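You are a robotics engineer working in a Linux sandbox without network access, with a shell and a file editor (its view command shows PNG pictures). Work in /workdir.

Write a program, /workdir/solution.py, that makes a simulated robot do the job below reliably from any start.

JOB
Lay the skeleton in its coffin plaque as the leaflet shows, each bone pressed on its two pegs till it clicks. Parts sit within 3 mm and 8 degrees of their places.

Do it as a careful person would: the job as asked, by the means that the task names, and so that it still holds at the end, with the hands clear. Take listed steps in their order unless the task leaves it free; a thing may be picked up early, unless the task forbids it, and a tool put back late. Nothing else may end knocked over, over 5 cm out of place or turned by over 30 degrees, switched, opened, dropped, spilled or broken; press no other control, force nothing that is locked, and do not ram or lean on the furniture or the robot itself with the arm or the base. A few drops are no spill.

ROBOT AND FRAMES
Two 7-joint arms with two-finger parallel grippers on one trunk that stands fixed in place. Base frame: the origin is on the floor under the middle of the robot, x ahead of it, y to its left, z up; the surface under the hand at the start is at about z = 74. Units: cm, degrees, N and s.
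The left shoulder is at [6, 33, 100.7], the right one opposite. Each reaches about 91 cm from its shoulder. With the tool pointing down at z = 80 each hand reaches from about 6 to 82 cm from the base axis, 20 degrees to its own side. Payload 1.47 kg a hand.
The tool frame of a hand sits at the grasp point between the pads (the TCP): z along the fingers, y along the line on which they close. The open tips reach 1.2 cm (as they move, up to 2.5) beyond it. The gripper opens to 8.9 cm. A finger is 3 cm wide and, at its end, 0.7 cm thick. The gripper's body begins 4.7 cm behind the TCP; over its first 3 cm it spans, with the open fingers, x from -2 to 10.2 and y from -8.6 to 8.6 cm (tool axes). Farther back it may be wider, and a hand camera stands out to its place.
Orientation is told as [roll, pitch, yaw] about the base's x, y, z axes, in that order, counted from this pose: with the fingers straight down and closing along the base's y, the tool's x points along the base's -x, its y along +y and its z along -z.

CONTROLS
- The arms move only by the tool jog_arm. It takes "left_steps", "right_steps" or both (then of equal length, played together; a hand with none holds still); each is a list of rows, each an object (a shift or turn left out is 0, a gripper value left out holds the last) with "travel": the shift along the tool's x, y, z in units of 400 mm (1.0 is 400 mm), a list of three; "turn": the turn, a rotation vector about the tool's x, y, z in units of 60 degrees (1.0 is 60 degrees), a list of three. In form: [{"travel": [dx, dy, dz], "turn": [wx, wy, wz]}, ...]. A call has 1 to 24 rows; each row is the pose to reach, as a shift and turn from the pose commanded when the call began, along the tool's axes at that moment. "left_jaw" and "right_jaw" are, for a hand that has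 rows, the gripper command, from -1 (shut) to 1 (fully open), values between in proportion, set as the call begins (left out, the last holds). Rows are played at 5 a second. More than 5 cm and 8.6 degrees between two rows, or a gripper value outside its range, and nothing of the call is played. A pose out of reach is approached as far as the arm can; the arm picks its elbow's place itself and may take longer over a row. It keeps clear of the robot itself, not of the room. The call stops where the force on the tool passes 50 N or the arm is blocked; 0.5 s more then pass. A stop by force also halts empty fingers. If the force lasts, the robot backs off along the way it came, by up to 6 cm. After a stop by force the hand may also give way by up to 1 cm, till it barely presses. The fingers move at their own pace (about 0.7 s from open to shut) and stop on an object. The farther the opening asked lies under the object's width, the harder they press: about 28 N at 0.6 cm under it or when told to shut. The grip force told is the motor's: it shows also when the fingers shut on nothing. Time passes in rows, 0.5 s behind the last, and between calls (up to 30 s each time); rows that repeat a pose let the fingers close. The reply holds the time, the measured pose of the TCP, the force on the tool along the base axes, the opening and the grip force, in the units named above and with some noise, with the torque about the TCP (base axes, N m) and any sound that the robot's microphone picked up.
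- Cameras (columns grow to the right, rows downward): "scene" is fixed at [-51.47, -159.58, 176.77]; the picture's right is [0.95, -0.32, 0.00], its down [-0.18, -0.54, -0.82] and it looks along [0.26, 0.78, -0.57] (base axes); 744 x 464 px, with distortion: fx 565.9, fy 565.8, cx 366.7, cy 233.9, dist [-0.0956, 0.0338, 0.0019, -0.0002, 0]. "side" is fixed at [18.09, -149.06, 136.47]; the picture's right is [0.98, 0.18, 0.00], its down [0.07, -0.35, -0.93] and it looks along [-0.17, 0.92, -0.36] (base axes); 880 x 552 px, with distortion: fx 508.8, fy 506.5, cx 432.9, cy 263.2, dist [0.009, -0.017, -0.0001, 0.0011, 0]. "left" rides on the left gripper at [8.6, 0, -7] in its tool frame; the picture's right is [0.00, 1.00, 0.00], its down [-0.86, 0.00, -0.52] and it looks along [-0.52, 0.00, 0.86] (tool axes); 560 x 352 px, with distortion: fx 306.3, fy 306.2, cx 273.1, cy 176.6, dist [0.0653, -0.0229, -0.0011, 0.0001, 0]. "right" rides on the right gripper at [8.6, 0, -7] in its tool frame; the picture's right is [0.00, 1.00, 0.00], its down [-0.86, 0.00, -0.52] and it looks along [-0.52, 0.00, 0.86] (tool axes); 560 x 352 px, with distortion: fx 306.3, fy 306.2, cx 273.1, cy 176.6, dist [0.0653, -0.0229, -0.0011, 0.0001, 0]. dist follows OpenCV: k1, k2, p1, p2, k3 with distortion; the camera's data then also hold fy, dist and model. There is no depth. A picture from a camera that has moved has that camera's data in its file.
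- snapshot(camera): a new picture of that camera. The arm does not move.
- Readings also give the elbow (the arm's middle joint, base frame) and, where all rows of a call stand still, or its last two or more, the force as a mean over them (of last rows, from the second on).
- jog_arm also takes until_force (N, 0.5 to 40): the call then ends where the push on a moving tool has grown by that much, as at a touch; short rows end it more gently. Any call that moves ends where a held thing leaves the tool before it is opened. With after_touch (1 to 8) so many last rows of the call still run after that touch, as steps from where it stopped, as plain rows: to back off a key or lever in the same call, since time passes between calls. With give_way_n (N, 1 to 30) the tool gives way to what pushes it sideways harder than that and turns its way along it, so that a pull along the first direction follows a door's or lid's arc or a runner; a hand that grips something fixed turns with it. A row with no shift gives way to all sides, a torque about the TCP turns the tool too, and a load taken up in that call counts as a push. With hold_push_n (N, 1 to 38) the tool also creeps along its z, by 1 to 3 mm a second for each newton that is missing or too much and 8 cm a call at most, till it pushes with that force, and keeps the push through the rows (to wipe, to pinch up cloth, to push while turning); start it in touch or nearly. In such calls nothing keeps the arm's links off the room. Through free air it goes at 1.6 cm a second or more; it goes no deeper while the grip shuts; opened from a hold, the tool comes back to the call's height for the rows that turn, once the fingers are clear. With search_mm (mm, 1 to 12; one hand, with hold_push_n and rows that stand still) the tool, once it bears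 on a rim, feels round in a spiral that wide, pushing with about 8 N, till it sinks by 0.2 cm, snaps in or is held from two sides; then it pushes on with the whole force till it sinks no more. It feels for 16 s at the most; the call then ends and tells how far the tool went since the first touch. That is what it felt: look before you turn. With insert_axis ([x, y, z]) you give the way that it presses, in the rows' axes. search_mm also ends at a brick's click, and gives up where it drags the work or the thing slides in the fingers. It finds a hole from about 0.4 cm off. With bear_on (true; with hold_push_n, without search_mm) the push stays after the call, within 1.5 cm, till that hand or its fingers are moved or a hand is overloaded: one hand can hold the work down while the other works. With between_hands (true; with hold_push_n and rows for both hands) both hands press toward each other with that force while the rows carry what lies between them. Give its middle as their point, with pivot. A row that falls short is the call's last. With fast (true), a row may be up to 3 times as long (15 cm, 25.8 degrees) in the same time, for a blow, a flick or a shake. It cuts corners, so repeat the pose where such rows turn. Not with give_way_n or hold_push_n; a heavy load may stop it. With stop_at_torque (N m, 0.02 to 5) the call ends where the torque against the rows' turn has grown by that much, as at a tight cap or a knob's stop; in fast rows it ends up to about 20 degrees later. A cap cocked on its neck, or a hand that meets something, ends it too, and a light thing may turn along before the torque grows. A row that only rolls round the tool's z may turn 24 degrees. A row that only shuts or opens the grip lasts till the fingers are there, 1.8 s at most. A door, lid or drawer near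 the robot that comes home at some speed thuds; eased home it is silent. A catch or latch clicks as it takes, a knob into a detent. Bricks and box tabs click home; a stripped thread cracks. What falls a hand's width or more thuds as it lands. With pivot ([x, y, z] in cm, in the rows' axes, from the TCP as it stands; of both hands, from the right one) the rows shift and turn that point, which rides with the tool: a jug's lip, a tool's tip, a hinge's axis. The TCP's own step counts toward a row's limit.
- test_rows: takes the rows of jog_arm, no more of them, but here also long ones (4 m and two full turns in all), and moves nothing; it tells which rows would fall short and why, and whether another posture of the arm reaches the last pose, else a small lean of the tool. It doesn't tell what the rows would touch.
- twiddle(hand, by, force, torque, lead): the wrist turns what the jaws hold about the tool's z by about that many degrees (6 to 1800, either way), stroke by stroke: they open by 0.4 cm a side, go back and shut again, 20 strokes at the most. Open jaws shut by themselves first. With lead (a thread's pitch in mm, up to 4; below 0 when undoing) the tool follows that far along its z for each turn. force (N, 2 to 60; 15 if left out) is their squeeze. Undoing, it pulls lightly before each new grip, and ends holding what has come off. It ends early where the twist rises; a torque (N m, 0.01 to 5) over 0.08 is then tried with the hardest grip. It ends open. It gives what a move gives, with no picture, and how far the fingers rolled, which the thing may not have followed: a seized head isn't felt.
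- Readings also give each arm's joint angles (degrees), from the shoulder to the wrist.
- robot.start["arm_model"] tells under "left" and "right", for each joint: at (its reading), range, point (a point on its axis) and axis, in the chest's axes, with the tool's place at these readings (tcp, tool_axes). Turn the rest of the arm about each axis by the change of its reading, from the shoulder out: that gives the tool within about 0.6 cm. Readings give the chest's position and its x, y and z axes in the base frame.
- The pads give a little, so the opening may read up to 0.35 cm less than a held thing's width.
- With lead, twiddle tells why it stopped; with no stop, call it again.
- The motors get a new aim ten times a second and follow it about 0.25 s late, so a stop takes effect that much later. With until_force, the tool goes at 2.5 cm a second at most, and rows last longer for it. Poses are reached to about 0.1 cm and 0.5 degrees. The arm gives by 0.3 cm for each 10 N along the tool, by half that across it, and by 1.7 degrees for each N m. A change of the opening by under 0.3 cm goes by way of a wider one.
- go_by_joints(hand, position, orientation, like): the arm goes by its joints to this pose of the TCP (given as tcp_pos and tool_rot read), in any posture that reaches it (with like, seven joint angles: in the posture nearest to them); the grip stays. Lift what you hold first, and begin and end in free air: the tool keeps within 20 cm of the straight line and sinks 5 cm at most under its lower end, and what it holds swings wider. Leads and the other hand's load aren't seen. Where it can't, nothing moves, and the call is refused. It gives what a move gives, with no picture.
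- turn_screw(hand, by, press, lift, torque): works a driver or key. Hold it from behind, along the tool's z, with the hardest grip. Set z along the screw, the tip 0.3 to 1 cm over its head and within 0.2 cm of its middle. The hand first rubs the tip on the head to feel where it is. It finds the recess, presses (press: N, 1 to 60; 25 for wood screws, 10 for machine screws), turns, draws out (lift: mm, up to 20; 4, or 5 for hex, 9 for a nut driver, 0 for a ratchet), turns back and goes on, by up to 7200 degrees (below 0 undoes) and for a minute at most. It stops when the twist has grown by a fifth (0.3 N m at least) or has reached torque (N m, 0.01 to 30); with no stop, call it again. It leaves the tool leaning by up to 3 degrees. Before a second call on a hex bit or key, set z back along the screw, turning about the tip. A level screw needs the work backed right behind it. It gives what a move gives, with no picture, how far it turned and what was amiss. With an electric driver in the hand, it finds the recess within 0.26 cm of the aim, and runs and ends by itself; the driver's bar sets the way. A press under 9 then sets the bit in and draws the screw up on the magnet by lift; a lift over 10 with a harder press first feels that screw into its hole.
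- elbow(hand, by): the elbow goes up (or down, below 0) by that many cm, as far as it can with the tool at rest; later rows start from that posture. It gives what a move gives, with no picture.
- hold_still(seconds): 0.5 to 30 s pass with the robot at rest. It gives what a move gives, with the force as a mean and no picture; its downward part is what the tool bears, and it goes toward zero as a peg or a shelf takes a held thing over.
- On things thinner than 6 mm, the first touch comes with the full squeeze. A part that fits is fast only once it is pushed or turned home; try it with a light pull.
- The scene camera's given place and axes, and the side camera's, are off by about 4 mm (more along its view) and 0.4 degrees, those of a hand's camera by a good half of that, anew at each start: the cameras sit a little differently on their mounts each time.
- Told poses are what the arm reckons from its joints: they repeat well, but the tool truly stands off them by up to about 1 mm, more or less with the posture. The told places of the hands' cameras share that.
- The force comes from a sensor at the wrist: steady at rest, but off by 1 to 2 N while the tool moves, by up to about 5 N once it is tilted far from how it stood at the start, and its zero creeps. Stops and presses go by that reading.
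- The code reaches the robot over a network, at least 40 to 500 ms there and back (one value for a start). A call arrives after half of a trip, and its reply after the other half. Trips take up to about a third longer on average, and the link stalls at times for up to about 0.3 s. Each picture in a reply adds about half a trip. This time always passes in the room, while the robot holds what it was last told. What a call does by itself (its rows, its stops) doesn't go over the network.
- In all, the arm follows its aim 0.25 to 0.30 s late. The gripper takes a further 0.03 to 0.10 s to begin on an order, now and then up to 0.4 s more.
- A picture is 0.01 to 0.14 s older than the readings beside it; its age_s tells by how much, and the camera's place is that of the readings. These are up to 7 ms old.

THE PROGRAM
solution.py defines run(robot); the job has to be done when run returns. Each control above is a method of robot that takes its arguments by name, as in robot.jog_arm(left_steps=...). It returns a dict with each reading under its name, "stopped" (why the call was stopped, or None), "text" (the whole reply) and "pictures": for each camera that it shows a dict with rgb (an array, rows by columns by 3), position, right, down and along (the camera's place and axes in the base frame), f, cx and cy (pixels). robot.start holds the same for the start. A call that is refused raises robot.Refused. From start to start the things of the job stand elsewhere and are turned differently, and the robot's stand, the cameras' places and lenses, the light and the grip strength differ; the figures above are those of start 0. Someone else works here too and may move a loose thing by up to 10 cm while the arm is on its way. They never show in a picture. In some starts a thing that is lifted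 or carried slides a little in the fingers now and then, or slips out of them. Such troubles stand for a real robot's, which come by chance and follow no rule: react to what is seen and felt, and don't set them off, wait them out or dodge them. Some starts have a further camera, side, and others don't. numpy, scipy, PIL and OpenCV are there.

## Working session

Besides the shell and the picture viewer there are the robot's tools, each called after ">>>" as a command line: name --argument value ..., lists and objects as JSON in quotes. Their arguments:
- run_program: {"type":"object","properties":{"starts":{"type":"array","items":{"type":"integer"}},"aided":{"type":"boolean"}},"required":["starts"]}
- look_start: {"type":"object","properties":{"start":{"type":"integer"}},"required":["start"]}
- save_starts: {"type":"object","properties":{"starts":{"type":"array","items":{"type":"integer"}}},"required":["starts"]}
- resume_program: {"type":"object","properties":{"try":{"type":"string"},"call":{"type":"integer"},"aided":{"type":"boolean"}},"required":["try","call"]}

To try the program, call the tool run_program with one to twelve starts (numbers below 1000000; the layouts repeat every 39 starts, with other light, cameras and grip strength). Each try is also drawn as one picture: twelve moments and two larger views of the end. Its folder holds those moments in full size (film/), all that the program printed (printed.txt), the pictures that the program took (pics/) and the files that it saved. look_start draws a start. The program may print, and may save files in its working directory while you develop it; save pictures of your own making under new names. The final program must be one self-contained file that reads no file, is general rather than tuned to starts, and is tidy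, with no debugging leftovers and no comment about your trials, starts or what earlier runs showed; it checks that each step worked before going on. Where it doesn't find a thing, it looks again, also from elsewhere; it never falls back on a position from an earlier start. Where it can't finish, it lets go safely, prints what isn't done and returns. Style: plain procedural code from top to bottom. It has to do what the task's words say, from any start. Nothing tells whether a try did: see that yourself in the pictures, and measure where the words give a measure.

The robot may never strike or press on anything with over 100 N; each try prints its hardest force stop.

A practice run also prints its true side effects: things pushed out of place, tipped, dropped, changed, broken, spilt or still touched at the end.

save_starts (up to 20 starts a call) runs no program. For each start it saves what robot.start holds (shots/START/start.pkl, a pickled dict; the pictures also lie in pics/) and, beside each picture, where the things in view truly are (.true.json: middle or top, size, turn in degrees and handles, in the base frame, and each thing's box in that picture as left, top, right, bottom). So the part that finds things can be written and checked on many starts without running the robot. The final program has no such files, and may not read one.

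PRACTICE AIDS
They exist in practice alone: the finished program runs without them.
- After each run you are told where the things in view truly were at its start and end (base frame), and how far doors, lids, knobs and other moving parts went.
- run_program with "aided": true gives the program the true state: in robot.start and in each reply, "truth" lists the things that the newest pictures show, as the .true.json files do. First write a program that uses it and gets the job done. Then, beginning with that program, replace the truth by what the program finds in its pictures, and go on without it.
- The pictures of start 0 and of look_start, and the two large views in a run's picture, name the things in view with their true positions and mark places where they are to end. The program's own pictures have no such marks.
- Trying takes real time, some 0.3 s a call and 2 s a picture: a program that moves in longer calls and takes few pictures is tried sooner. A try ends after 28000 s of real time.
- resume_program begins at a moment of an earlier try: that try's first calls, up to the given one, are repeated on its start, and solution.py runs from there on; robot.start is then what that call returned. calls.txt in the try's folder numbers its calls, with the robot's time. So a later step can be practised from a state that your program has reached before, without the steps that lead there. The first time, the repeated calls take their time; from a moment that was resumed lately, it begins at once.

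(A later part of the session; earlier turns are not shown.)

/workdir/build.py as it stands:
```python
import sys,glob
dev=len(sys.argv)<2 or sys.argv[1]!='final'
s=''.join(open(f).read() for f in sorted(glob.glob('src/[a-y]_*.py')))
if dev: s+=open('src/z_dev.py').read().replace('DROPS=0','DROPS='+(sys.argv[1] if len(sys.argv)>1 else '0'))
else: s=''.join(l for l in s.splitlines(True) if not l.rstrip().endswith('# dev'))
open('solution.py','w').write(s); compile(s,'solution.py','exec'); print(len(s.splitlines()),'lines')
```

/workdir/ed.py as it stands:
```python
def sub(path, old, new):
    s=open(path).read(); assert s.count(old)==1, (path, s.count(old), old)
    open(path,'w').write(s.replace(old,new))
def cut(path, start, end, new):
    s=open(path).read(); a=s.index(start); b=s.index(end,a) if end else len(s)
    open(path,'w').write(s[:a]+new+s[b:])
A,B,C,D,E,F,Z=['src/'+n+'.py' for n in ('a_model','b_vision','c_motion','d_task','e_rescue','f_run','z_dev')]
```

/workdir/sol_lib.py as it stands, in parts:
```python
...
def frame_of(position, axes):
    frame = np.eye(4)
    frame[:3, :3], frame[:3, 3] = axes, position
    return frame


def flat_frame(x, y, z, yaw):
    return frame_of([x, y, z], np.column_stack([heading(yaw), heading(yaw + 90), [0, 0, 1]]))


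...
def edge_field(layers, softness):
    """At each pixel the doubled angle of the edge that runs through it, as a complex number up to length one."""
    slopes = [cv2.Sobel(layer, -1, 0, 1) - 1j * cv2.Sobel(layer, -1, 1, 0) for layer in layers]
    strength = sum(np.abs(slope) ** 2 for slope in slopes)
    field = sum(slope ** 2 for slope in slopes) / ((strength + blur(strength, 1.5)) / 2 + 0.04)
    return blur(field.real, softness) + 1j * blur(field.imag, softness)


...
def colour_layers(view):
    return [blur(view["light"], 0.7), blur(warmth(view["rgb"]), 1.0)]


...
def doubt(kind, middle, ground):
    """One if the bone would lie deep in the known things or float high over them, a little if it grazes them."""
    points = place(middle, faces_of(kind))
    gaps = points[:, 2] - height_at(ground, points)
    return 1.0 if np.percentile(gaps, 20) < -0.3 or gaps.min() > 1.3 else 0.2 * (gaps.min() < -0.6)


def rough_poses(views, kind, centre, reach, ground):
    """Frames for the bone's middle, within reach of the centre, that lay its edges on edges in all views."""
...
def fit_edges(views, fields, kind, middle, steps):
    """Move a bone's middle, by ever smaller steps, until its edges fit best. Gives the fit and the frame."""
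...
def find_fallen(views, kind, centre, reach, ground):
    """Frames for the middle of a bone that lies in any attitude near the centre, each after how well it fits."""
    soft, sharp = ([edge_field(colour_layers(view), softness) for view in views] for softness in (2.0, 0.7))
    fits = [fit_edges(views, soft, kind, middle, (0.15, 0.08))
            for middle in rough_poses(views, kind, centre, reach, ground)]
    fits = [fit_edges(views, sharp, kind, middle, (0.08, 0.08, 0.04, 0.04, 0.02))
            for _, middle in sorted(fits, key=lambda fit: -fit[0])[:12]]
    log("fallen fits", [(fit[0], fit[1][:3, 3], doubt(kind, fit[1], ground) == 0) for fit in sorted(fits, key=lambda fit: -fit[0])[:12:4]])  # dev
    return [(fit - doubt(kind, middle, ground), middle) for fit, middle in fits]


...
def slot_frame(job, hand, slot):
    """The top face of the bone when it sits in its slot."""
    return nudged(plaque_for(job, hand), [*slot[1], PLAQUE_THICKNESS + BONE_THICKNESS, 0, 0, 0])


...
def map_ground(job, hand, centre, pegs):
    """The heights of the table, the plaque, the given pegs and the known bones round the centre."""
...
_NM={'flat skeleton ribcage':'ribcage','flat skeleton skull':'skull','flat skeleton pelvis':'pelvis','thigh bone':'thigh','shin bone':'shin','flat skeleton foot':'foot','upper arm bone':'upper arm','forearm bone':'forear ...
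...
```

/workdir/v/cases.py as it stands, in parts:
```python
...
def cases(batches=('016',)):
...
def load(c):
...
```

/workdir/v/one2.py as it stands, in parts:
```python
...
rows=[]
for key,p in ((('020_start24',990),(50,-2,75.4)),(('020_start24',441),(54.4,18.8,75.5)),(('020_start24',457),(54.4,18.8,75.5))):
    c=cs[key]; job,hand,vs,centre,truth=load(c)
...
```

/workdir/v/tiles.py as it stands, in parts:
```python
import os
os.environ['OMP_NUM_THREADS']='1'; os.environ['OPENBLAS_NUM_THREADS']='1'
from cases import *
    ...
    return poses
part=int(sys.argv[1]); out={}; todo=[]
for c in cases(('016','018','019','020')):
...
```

```bash
cd /workdir/v; cat t0.txt t1.txt | tail; python3 - <<'E'
import pickle,numpy as np
F={}
for i in (0,1): F.update(pickle.load(open(f'tiles{i}.pkl','rb')))
need={2:.76,3:.62,4:.52}
for name in ('old','t36_4','t48_4','t60_5'):
    print(name,sum(r[name][0]>=need[v] and r[name][0]>r[name][1] for k,v,t,r in F.values()),'wrong',sum(r[name][1]>=need[v] and r[name][1]>r[name][0] for k,v,t,r in F.values()),'of',len(F))
for key,(k,v,t,r) in sorted(F.items()):
    ok=[r[n][0]>=need[v] for n in r]
    if not all(ok): print(key[0][:3]+key[0][9:],key[1],k,v,t,' '.join('%.2f/%.2f'%r[n] for n in r))
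E
```

```text
117
117
old 102 wrong 0 of 117
t36_4 102 wrong 0 of 117
t48_4 102 wrong 0 of 117
t60_5 102 wrong 0 of 117
01631 314 foot 4 [0] 0.00/0.41 0.00/0.42 0.00/0.42 0.00/0.42
01631 565 hand 4 [90] 0.52/0.31 0.52/0.29 0.52/0.29 0.52/0.29
01631 779 hand 4 [90] 0.49/0.26 0.49/0.26 0.49/0.26 0.49/0.26
0166 518 hand 4 [90] 0.50/0.26 0.50/0.25 0.50/0.25 0.50/0.27
01810 583 forearm 4 [90] 0.00/0.37 0.00/0.37 0.00/0.37 0.00/0.37
01825 100 skull 2 [25] 0.62/0.45 0.62/0.45 0.62/0.45 0.62/0.45
01825 263 skull 2 [25] 0.60/0.65 0.38/0.57 0.38/0.57 0.38/0.57
01825 306 skull 2 [25] 0.00/0.60 0.00/0.60 0.00/0.60 0.00/0.60
01825 464 skull 2 [25] 0.38/0.50 0.54/0.48 0.54/0.48 0.48/0.48
01931 451 foot 4 [180] 0.00/0.52 0.00/0.41 0.00/0.41 0.00/0.41
02024 441 forearm 4 [90] 0.00/0.42 0.00/0.41 0.00/0.40 0.00/0.40
02024 687 forearm 4 [90] 0.00/0.40 0.00/0.41 0.00/0.41 0.00/0.41
02024 857 forearm 4 [90] 0.00/0.43 0.00/0.43 0.00/0.43 0.00/0.43
02024 990 hand 4 [90] 0.00/0.36 0.00/0.33 0.00/0.33 0.00/0.33
0208 511 hand 4 [35] 0.00/0.40 0.00/0.41 0.00/0.41 0.00/0.41
```

```bash
cd /workdir/v; cat > dbg.py <<'E'
exec(open('tiles.py').read().split('part=int')[0])
cs={(c['run'],c['n']):c for c in cases(('020',))}
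for key,p,normal in ((('020_start24',990),(49.95,-1.94,75.45),(0.95,0.32,0)),(('020_start24',441),(54.37,18.78,75.6),(-0.25,0.97,0)),(('020_start24',857),(54.37,18.78,75.6),(-0.25,0.97,0))):
    c=cs[key]; job,hand,vs,centre,truth=load(c); kind=c['kind']
    ground=map_ground(job,hand,centre,[])
    soft, sharp = ([edge_field(colour_layers(view), softness) for view in vs] for softness in (2.0, 0.7))
    n=np.array(normal)/np.linalg.norm(normal); y=np.array([0,0,-1.]); m=frame_of(p,np.column_stack([np.cross(y,n),y,n]))
    s0=fit_edges(vs,soft,kind,m,(0.15,0.08)); s1=fit_edges(vs,sharp,kind,s0[1],(0.08,0.08,0.04,0.04,0.02))
    print(key,'from truth soft %.2f sharp %.2f'%(s0[0],s1[0]),s1[1][:3,3].round(2),'doubt',doubt(kind,s1[1],ground),'each',[round(fit_edges([v],[f],kind,s1[1],())[0],2) for v,f in zip(vs,sharp)])
    found,tiled=S.rough2(vs,kind,centre,8,ground)
    tiled.sort(key=lambda o:-o[0]); print(' top',[round(t[0],2) for t in tiled[:1500:300]])
    near=[(i,t) for i,t in enumerate(tiled) if np.linalg.norm(t[1][:3,3]-p)<1.5][:6]
    for i,t in near:
        f=fit_edges(vs,soft,kind,t[1],(0.15,0.08))
        print('  ',i,round(t[0],2),t[1][:3,3].round(1),'n',t[1][:3,2].round(1),'y',t[1][:3,1].round(1),doubt(kind,t[1],ground),'soft %.2f'%f[0])
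    print(' softs',sorted(round(fit_edges(vs,soft,kind,m,(0.15,0.08))[0],2) for m in rough_poses(vs,kind,centre,8,ground))[::-1][:14])
E
python3 dbg.py
```

```text
('020_start24', 990) from truth soft 0.25 sharp 0.50 [49.92 -1.97 75.56] doubt 0.0 each [np.float64(0.87), np.float64(0.33), np.float64(0.45), np.float64(0.55)]
 top [np.float64(1.77), np.float64(1.28), np.float64(1.18), np.float64(1.1), np.float64(1.04)]
   0 1.77 [50.  -2.  75.7] n [0.9 0.3 0. ] y [ 0. -0. -1.] 0.0 soft 0.25
   6 1.61 [50.  -2.  75.7] n [0.9 0.3 0. ] y [-0.1  0.2 -1. ] 0.0 soft 0.25
   8 1.59 [50.  -2.  75.4] n [0.9 0.3 0. ] y [-0.  0.  1.] 0.0 soft 0.21
   11 1.57 [50.  -2.  75.7] n [-0.9 -0.5  0. ] y [ 0. -0. -1.] 0.0 soft 0.25
   30 1.52 [50.  -2.  75.7] n [-1.  -0.2  0. ] y [-0.   0.1 -1. ] 0.0 soft 0.25
   51 1.47 [50.  -2.  75.4] n [0.9 0.3 0. ] y [-0.1  0.2  1. ] 0.0 soft 0.21
 softs [np.float64(0.31), np.float64(0.3), np.float64(0.3), np.float64(0.3), np.float64(0.29), np.float64(0.29), np.float64(0.29), np.float64(0.29), np.float64(0.29), np.float64(0.29), np.float64(0.29), np.float64(0.29), np.float64(0.29), np.float64(0.28)]
('020_start24', 441) from truth soft 0.30 sharp 0.50 [54.37 18.78 75.62] doubt 0.0 each [np.float64(0.39), np.float64(0.42), np.float64(0.51), np.float64(0.65)]
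 top [np.float64(1.86), np.float64(1.45), np.float64(1.35), np.float64(1.27), np.float64(1.21)]
   21 1.7 [54.3 18.7 75.7] n [ 0.3 -0.9  0.3] y [-0.2  0.2  1. ] 0.0 soft 0.28
   50 1.65 [54.3 19.  75.7] n [-0.1  1.   0. ] y [ 0.1  0.  -1. ] 0.0 soft 0.29
   69 1.62 [54.5 18.7 75.7] n [ 0.  -1.   0.3] y [-0.2  0.3  0.9] 0.0 soft 0.29
   94 1.59 [54.3 19.  75.7] n [ 0.3 -1.   0. ] y [-0.1 -0.   1. ] 0.0 soft 0.30
   153 1.52 [54.  19.  75.7] n [ 0.3 -1.   0. ] y [0.1 0.  1. ] 0.0 soft 0.27
   211 1.49 [54.5 18.8 75.9] n [ 0. -1.  0.] y [-0.2  0.   1. ] 0.0 soft 0.28
 softs [np.float64(0.32), np.float64(0.32), np.float64(0.32), np.float64(0.31), np.float64(0.31), np.float64(0.31), np.float64(0.31), np.float64(0.31), np.float64(0.3), np.float64(0.3), np.float64(0.3), np.float64(0.3), np.float64(0.3), np.float64(0.3)]
('020_start24', 857) from truth soft 0.21 sharp 0.37 [54.34 18.86 75.58] doubt 0.0 each [np.float64(0.07), np.float64(0.57), np.float64(0.37), np.float64(0.44)]
 top [np.float64(1.86), np.float64(1.45), np.float64(1.35), np.float64(1.27), np.float64(1.21)]
   548 1.36 [54.3 17.8 76.2] n [0.3 0.9 0.3] y [-0.7  0.4 -0.6] 0.0 soft 0.22
   642 1.33 [54.5 17.8 76.2] n [0.3 0.9 0.3] y [-0.8  0.4 -0.4] 0.0 soft 0.22
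   812 1.29 [53.4 18.3 75.9] n [0.6 0.8 0. ] y [-0.4  0.3  0.8] 0.0 soft 0.19
   851 1.28 [54.3 17.8 76.2] n [0.3 0.9 0.3] y [-0.6  0.4 -0.7] 0.0 soft 0.20
   1109 1.23 [53.4 18.1 75.9] n [-0.5 -0.9  0. ] y [-0.4  0.3  0.9] 0.0 soft 0.20
   1128 1.23 [53.3 18.3 75.9] n [0.6 0.8 0. ] y [-0.3  0.2  0.9] 0.0 soft 0.20
 softs [np.float64(0.37), np.float64(0.37), np.float64(0.37), np.float64(0.31), np.float64(0.31), np.float64(0.3), np.float64(0.3), np.float64(0.3), np.float64(0.3), np.float64(0.3), np.float64(0.3), np.float64(0.3), np.float64(0.3), np.float64(0.3)]
```

```bash
cd /workdir/v; cat > all36.py <<'E'
import os,time
os.environ['OMP_NUM_THREADS']='1'; os.environ['OPENBLAS_NUM_THREADS']='1'
from cases import *
from sol_lib import _NM
cv2.setNumThreads(1)
part=int(sys.argv[1]); out={}
todo=[c for c in cases(('019','020','018','016')) if c['old']<0.8]
for c in todo[part::2]:
    r=load(c)
    if r is None: continue
    job,hand,vs,centre,truth=r; kind=c['kind']
    if len(vs)<3: continue
    seated=[slot_frame(job,hand,s)[:2,3] for s in job['seated']]
    ts=[x for x in truth if _NM[x['name']]==kind and not any(np.linalg.norm(p-x['centre'][:2])<0.5 for p in seated)]
    there=[x for x in ts if np.abs(np.array(x['centre'])[:2]-centre[:2]).max()<7.8]
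    if not there and (c['old']<0.42 or centre[0]>78): continue
    job['bones']=[dict(kind=_NM[x['name']],likeness=0.9,frame=flat_frame(*x['centre'][:2],job['table'][hand]+1.1,x['yaw'])) for x in truth if _NM[x['name']]!=kind and x['centre'][2]<74.7]
    ground=map_ground(job,hand,centre,[])
    soft, sharp = ([edge_field(colour_layers(view), softness) for view in vs] for softness in (2.0, 0.7))
    fits=sorted([fit_edges(vs,soft,kind,m,(0.15,0.08)) for m in rough_poses(vs,kind,centre,8,ground)],key=lambda f:-f[0])
    t=time.process_time(); f2=[fit_edges(vs,sharp,kind,m,(0.08,0.08,0.04,0.04,0.02)) for _,m in fits]; t=time.process_time()-t
    out[(c['run'],c['n'])]=(kind,len(vs),[x['tilt'] for x in there],[(s-doubt(kind,m,ground),min([np.linalg.norm(m[:3,3]-x['centre']) for x in ts]+[99]),m[:3,3].round(1).tolist()) for s,m in f2],t)
    pickle.dump(out,open(f'/workdir/v/all{part}.pkl','wb'))
E
(python3 all36.py 0 > t0.txt 2>&1 & python3 all36.py 1 > t1.txt 2>&1; wait); cat t0.txt t1.txt | tail -20
```

```text
Still running in the background as job /tmp/bash_jobs.1000/619010b276c9 (pid 8812).
```

```bash
cd /workdir/v; cat t0.txt t1.txt | tail; python3 - <<'E'
import pickle,numpy as np
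F={}
for i in (0,1): F.update(pickle.load(open(f'all{i}.pkl','rb')))
need={2:.76,3:.62,4:.52}
print(len(F),'with bone',sum(bool(f[2]) for f in F.values()),'cpu',np.mean([f[4] for f in F.values()]).round(1))
def best(f,n): return max(f[3][:n],key=lambda x:x[0],default=(0,99,None))
for n in (12,24,36):
    print(n,'found',sum(best(f,n)[0]>=need[f[1]] and best(f,n)[1]<0.6 for f in F.values()),'false',sum(best(f,n)[0]>=need[f[1]] and best(f,n)[1]>=0.6 for f in F.values()))
for key,f in sorted(F.items()):
    a,b=best(f,12),best(f,36)
    if (b[1]<0.6 and b[0]<need[f[1]]+0.02) or (b[0]>0.47 and b[1]>=0.6) or (b[1]<0.6)!=(a[1]<0.6): print(key[0][:3]+key[0][9:],key[1],f[0],f[1],f[2],'%.2f e%.1f -> %.2f e%.1f'%(a[0],a[1],b[0],b[1]),b[2])
E
```

```text
160 with bone 102 cpu 1.6
12 found 94 false 3
24 found 95 false 3
36 found 97 false 3
01631 314 foot 4 [0] 0.41 e6.2 -> 0.56 e0.1 [52.9, 6.4, 74.6]
01631 565 hand 4 [90] 0.52 e0.1 -> 0.52 e0.1 [48.0, -1.9, 75.4]
01631 779 hand 4 [90] 0.49 e0.1 -> 0.49 e0.1 [48.0, -2.0, 75.5]
0166 518 hand 4 [90] 0.50 e0.1 -> 0.50 e0.1 [46.0, 10.1, 75.5]
01810 583 forearm 4 [90] 0.37 e12.1 -> 0.56 e0.1 [50.0, -3.9, 75.5]
01911 500 hand 4 [] 0.73 e99.0 -> 0.73 e99.0 [61.3, 10.5, 76.9]
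01915 400 foot 4 [] 0.51 e21.3 -> 0.51 e21.3 [52.1, 9.7, 76.6]
01915 609 foot 4 [] 0.48 e41.0 -> 0.48 e41.0 [71.2, 4.7, 76.4]
01915 791 foot 4 [] 0.48 e41.1 -> 0.48 e41.1 [71.4, 4.8, 76.6]
01931 451 foot 4 [180] 0.52 e9.9 -> 0.52 e9.9 [57.5, -0.0, 76.7]
02024 441 forearm 4 [90] 0.42 e10.5 -> 0.50 e0.1 [54.4, 18.8, 75.6]
02024 657 forearm 4 [] 0.51 e18.9 -> 0.51 e18.9 [66.5, 4.3, 76.7]
02024 808 forearm 4 [] 0.50 e25.6 -> 0.52 e19.3 [66.8, 4.1, 76.5]
02024 849 forearm 4 [] 0.47 e20.0 -> 0.47 e20.0 [72.3, 10.0, 76.6]
02024 990 hand 4 [90] 0.36 e8.9 -> 0.51 e0.2 [49.9, -2.0, 75.6]
02024 1159 hand 4 [] 0.52 e29.9 -> 0.52 e29.9 [78.0, 8.3, 77.6]
0208 511 hand 4 [35] 0.40 e7.6 -> 0.54 e0.1 [61.6, 1.9, 76.4]
0208 519 hand 4 [] 0.52 e16.8 -> 0.52 e16.8 [78.3, 2.3, 77.9]
0208 664 hand 4 [] 0.56 e24.0 -> 0.56 e24.0 [83.5, -7.9, 76.4]
```

```bash
cd /workdir; cat > /tmp/e.py <<'E'
from ed import *
sub(B,'''    fits = [fit_edges(views, sharp, kind, middle, (0.08, 0.08, 0.04, 0.04, 0.02))
            for _, middle in sorted(fits, key=lambda fit: -fit[0])[:12]]
''','''    fits = [fit_edges(views, sharp, kind, middle, (0.08, 0.08, 0.04, 0.04, 0.02)) for _, middle in fits]
''')
E
PYTHONPATH=. python3 /tmp/e.py; python3 build.py >/dev/null; cp solution.py sol_lib.py; python3 build.py final; python3 v/lint.py; awk 'length>122' solution.py; grep -n "dev\b\|log(\|open(\|pickle\|truth" solution.py; rm -rf src_v7; cp -r src src_v7; cp solution.py final_v7.py; diff final_v6.py final_v7.py | grep -c '^[<>]'; grep -n '^\s*#' solution.py | cut -c1-150
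```

```text
1674 lines
undefined set()
[]
[]
145:    return dict(rgb=rgb, told=told, frame=nudged(told, mount), light=np.log(paleness + 8),
194:    return np.log((rgb[..., 0] + 8) / (rgb[..., 2] + 8))
198:    return (np.log((rgb[..., 2] + 8) / (rgb[..., 1] + 8)) > 0.1) & (warmth(rgb) < 0.1)
234:    return np.log(blur(drawing(kind)[0 if printed else 1], softness / DRAWING_STEP))
33
16:# ------------------------------------------------------------------------------------ the kit
42:# Faces and printed marks are lists of (rounding, points) and are mirrored in x. "waist" is the y at
43:# which the fingers bear on the bone, and "lean" suits them best: upright, they wedge between a thigh's knobs.
78:# The leaflet's steps 2 to 10: a bone and the places of its middle on the plaque.
85:# ---------------------------------------------------------------------------------- geometry
136:# ----------------------------------------------------------------------------------- pictures
201:# ------------------------------------------------------------------------------- finding bones
361:# ------------------------------------------------------------------ finding a bone that has fallen
513:# ------------------------------------------------------------------ finding the plaque and pegs
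611:# ------------------------------------------------------------------- finding what is in the way
651:# -------------------------------------------------------------------------------- the two arms
896:# ------------------------------------------------------------------- getting to know the table
1058:# ------------------------------------------------------------------------------ choosing a grip
1180:# ---------------------------------------------------------------------------- handling one bone
1182:# Where to feel for the pegs, ahead and to the left of the aim, in the first and the second round.
1371:# ------------------------------------------------------------------ picking up a fallen bone
1550:# ------------------------------------------------------------------------------------ the job
```

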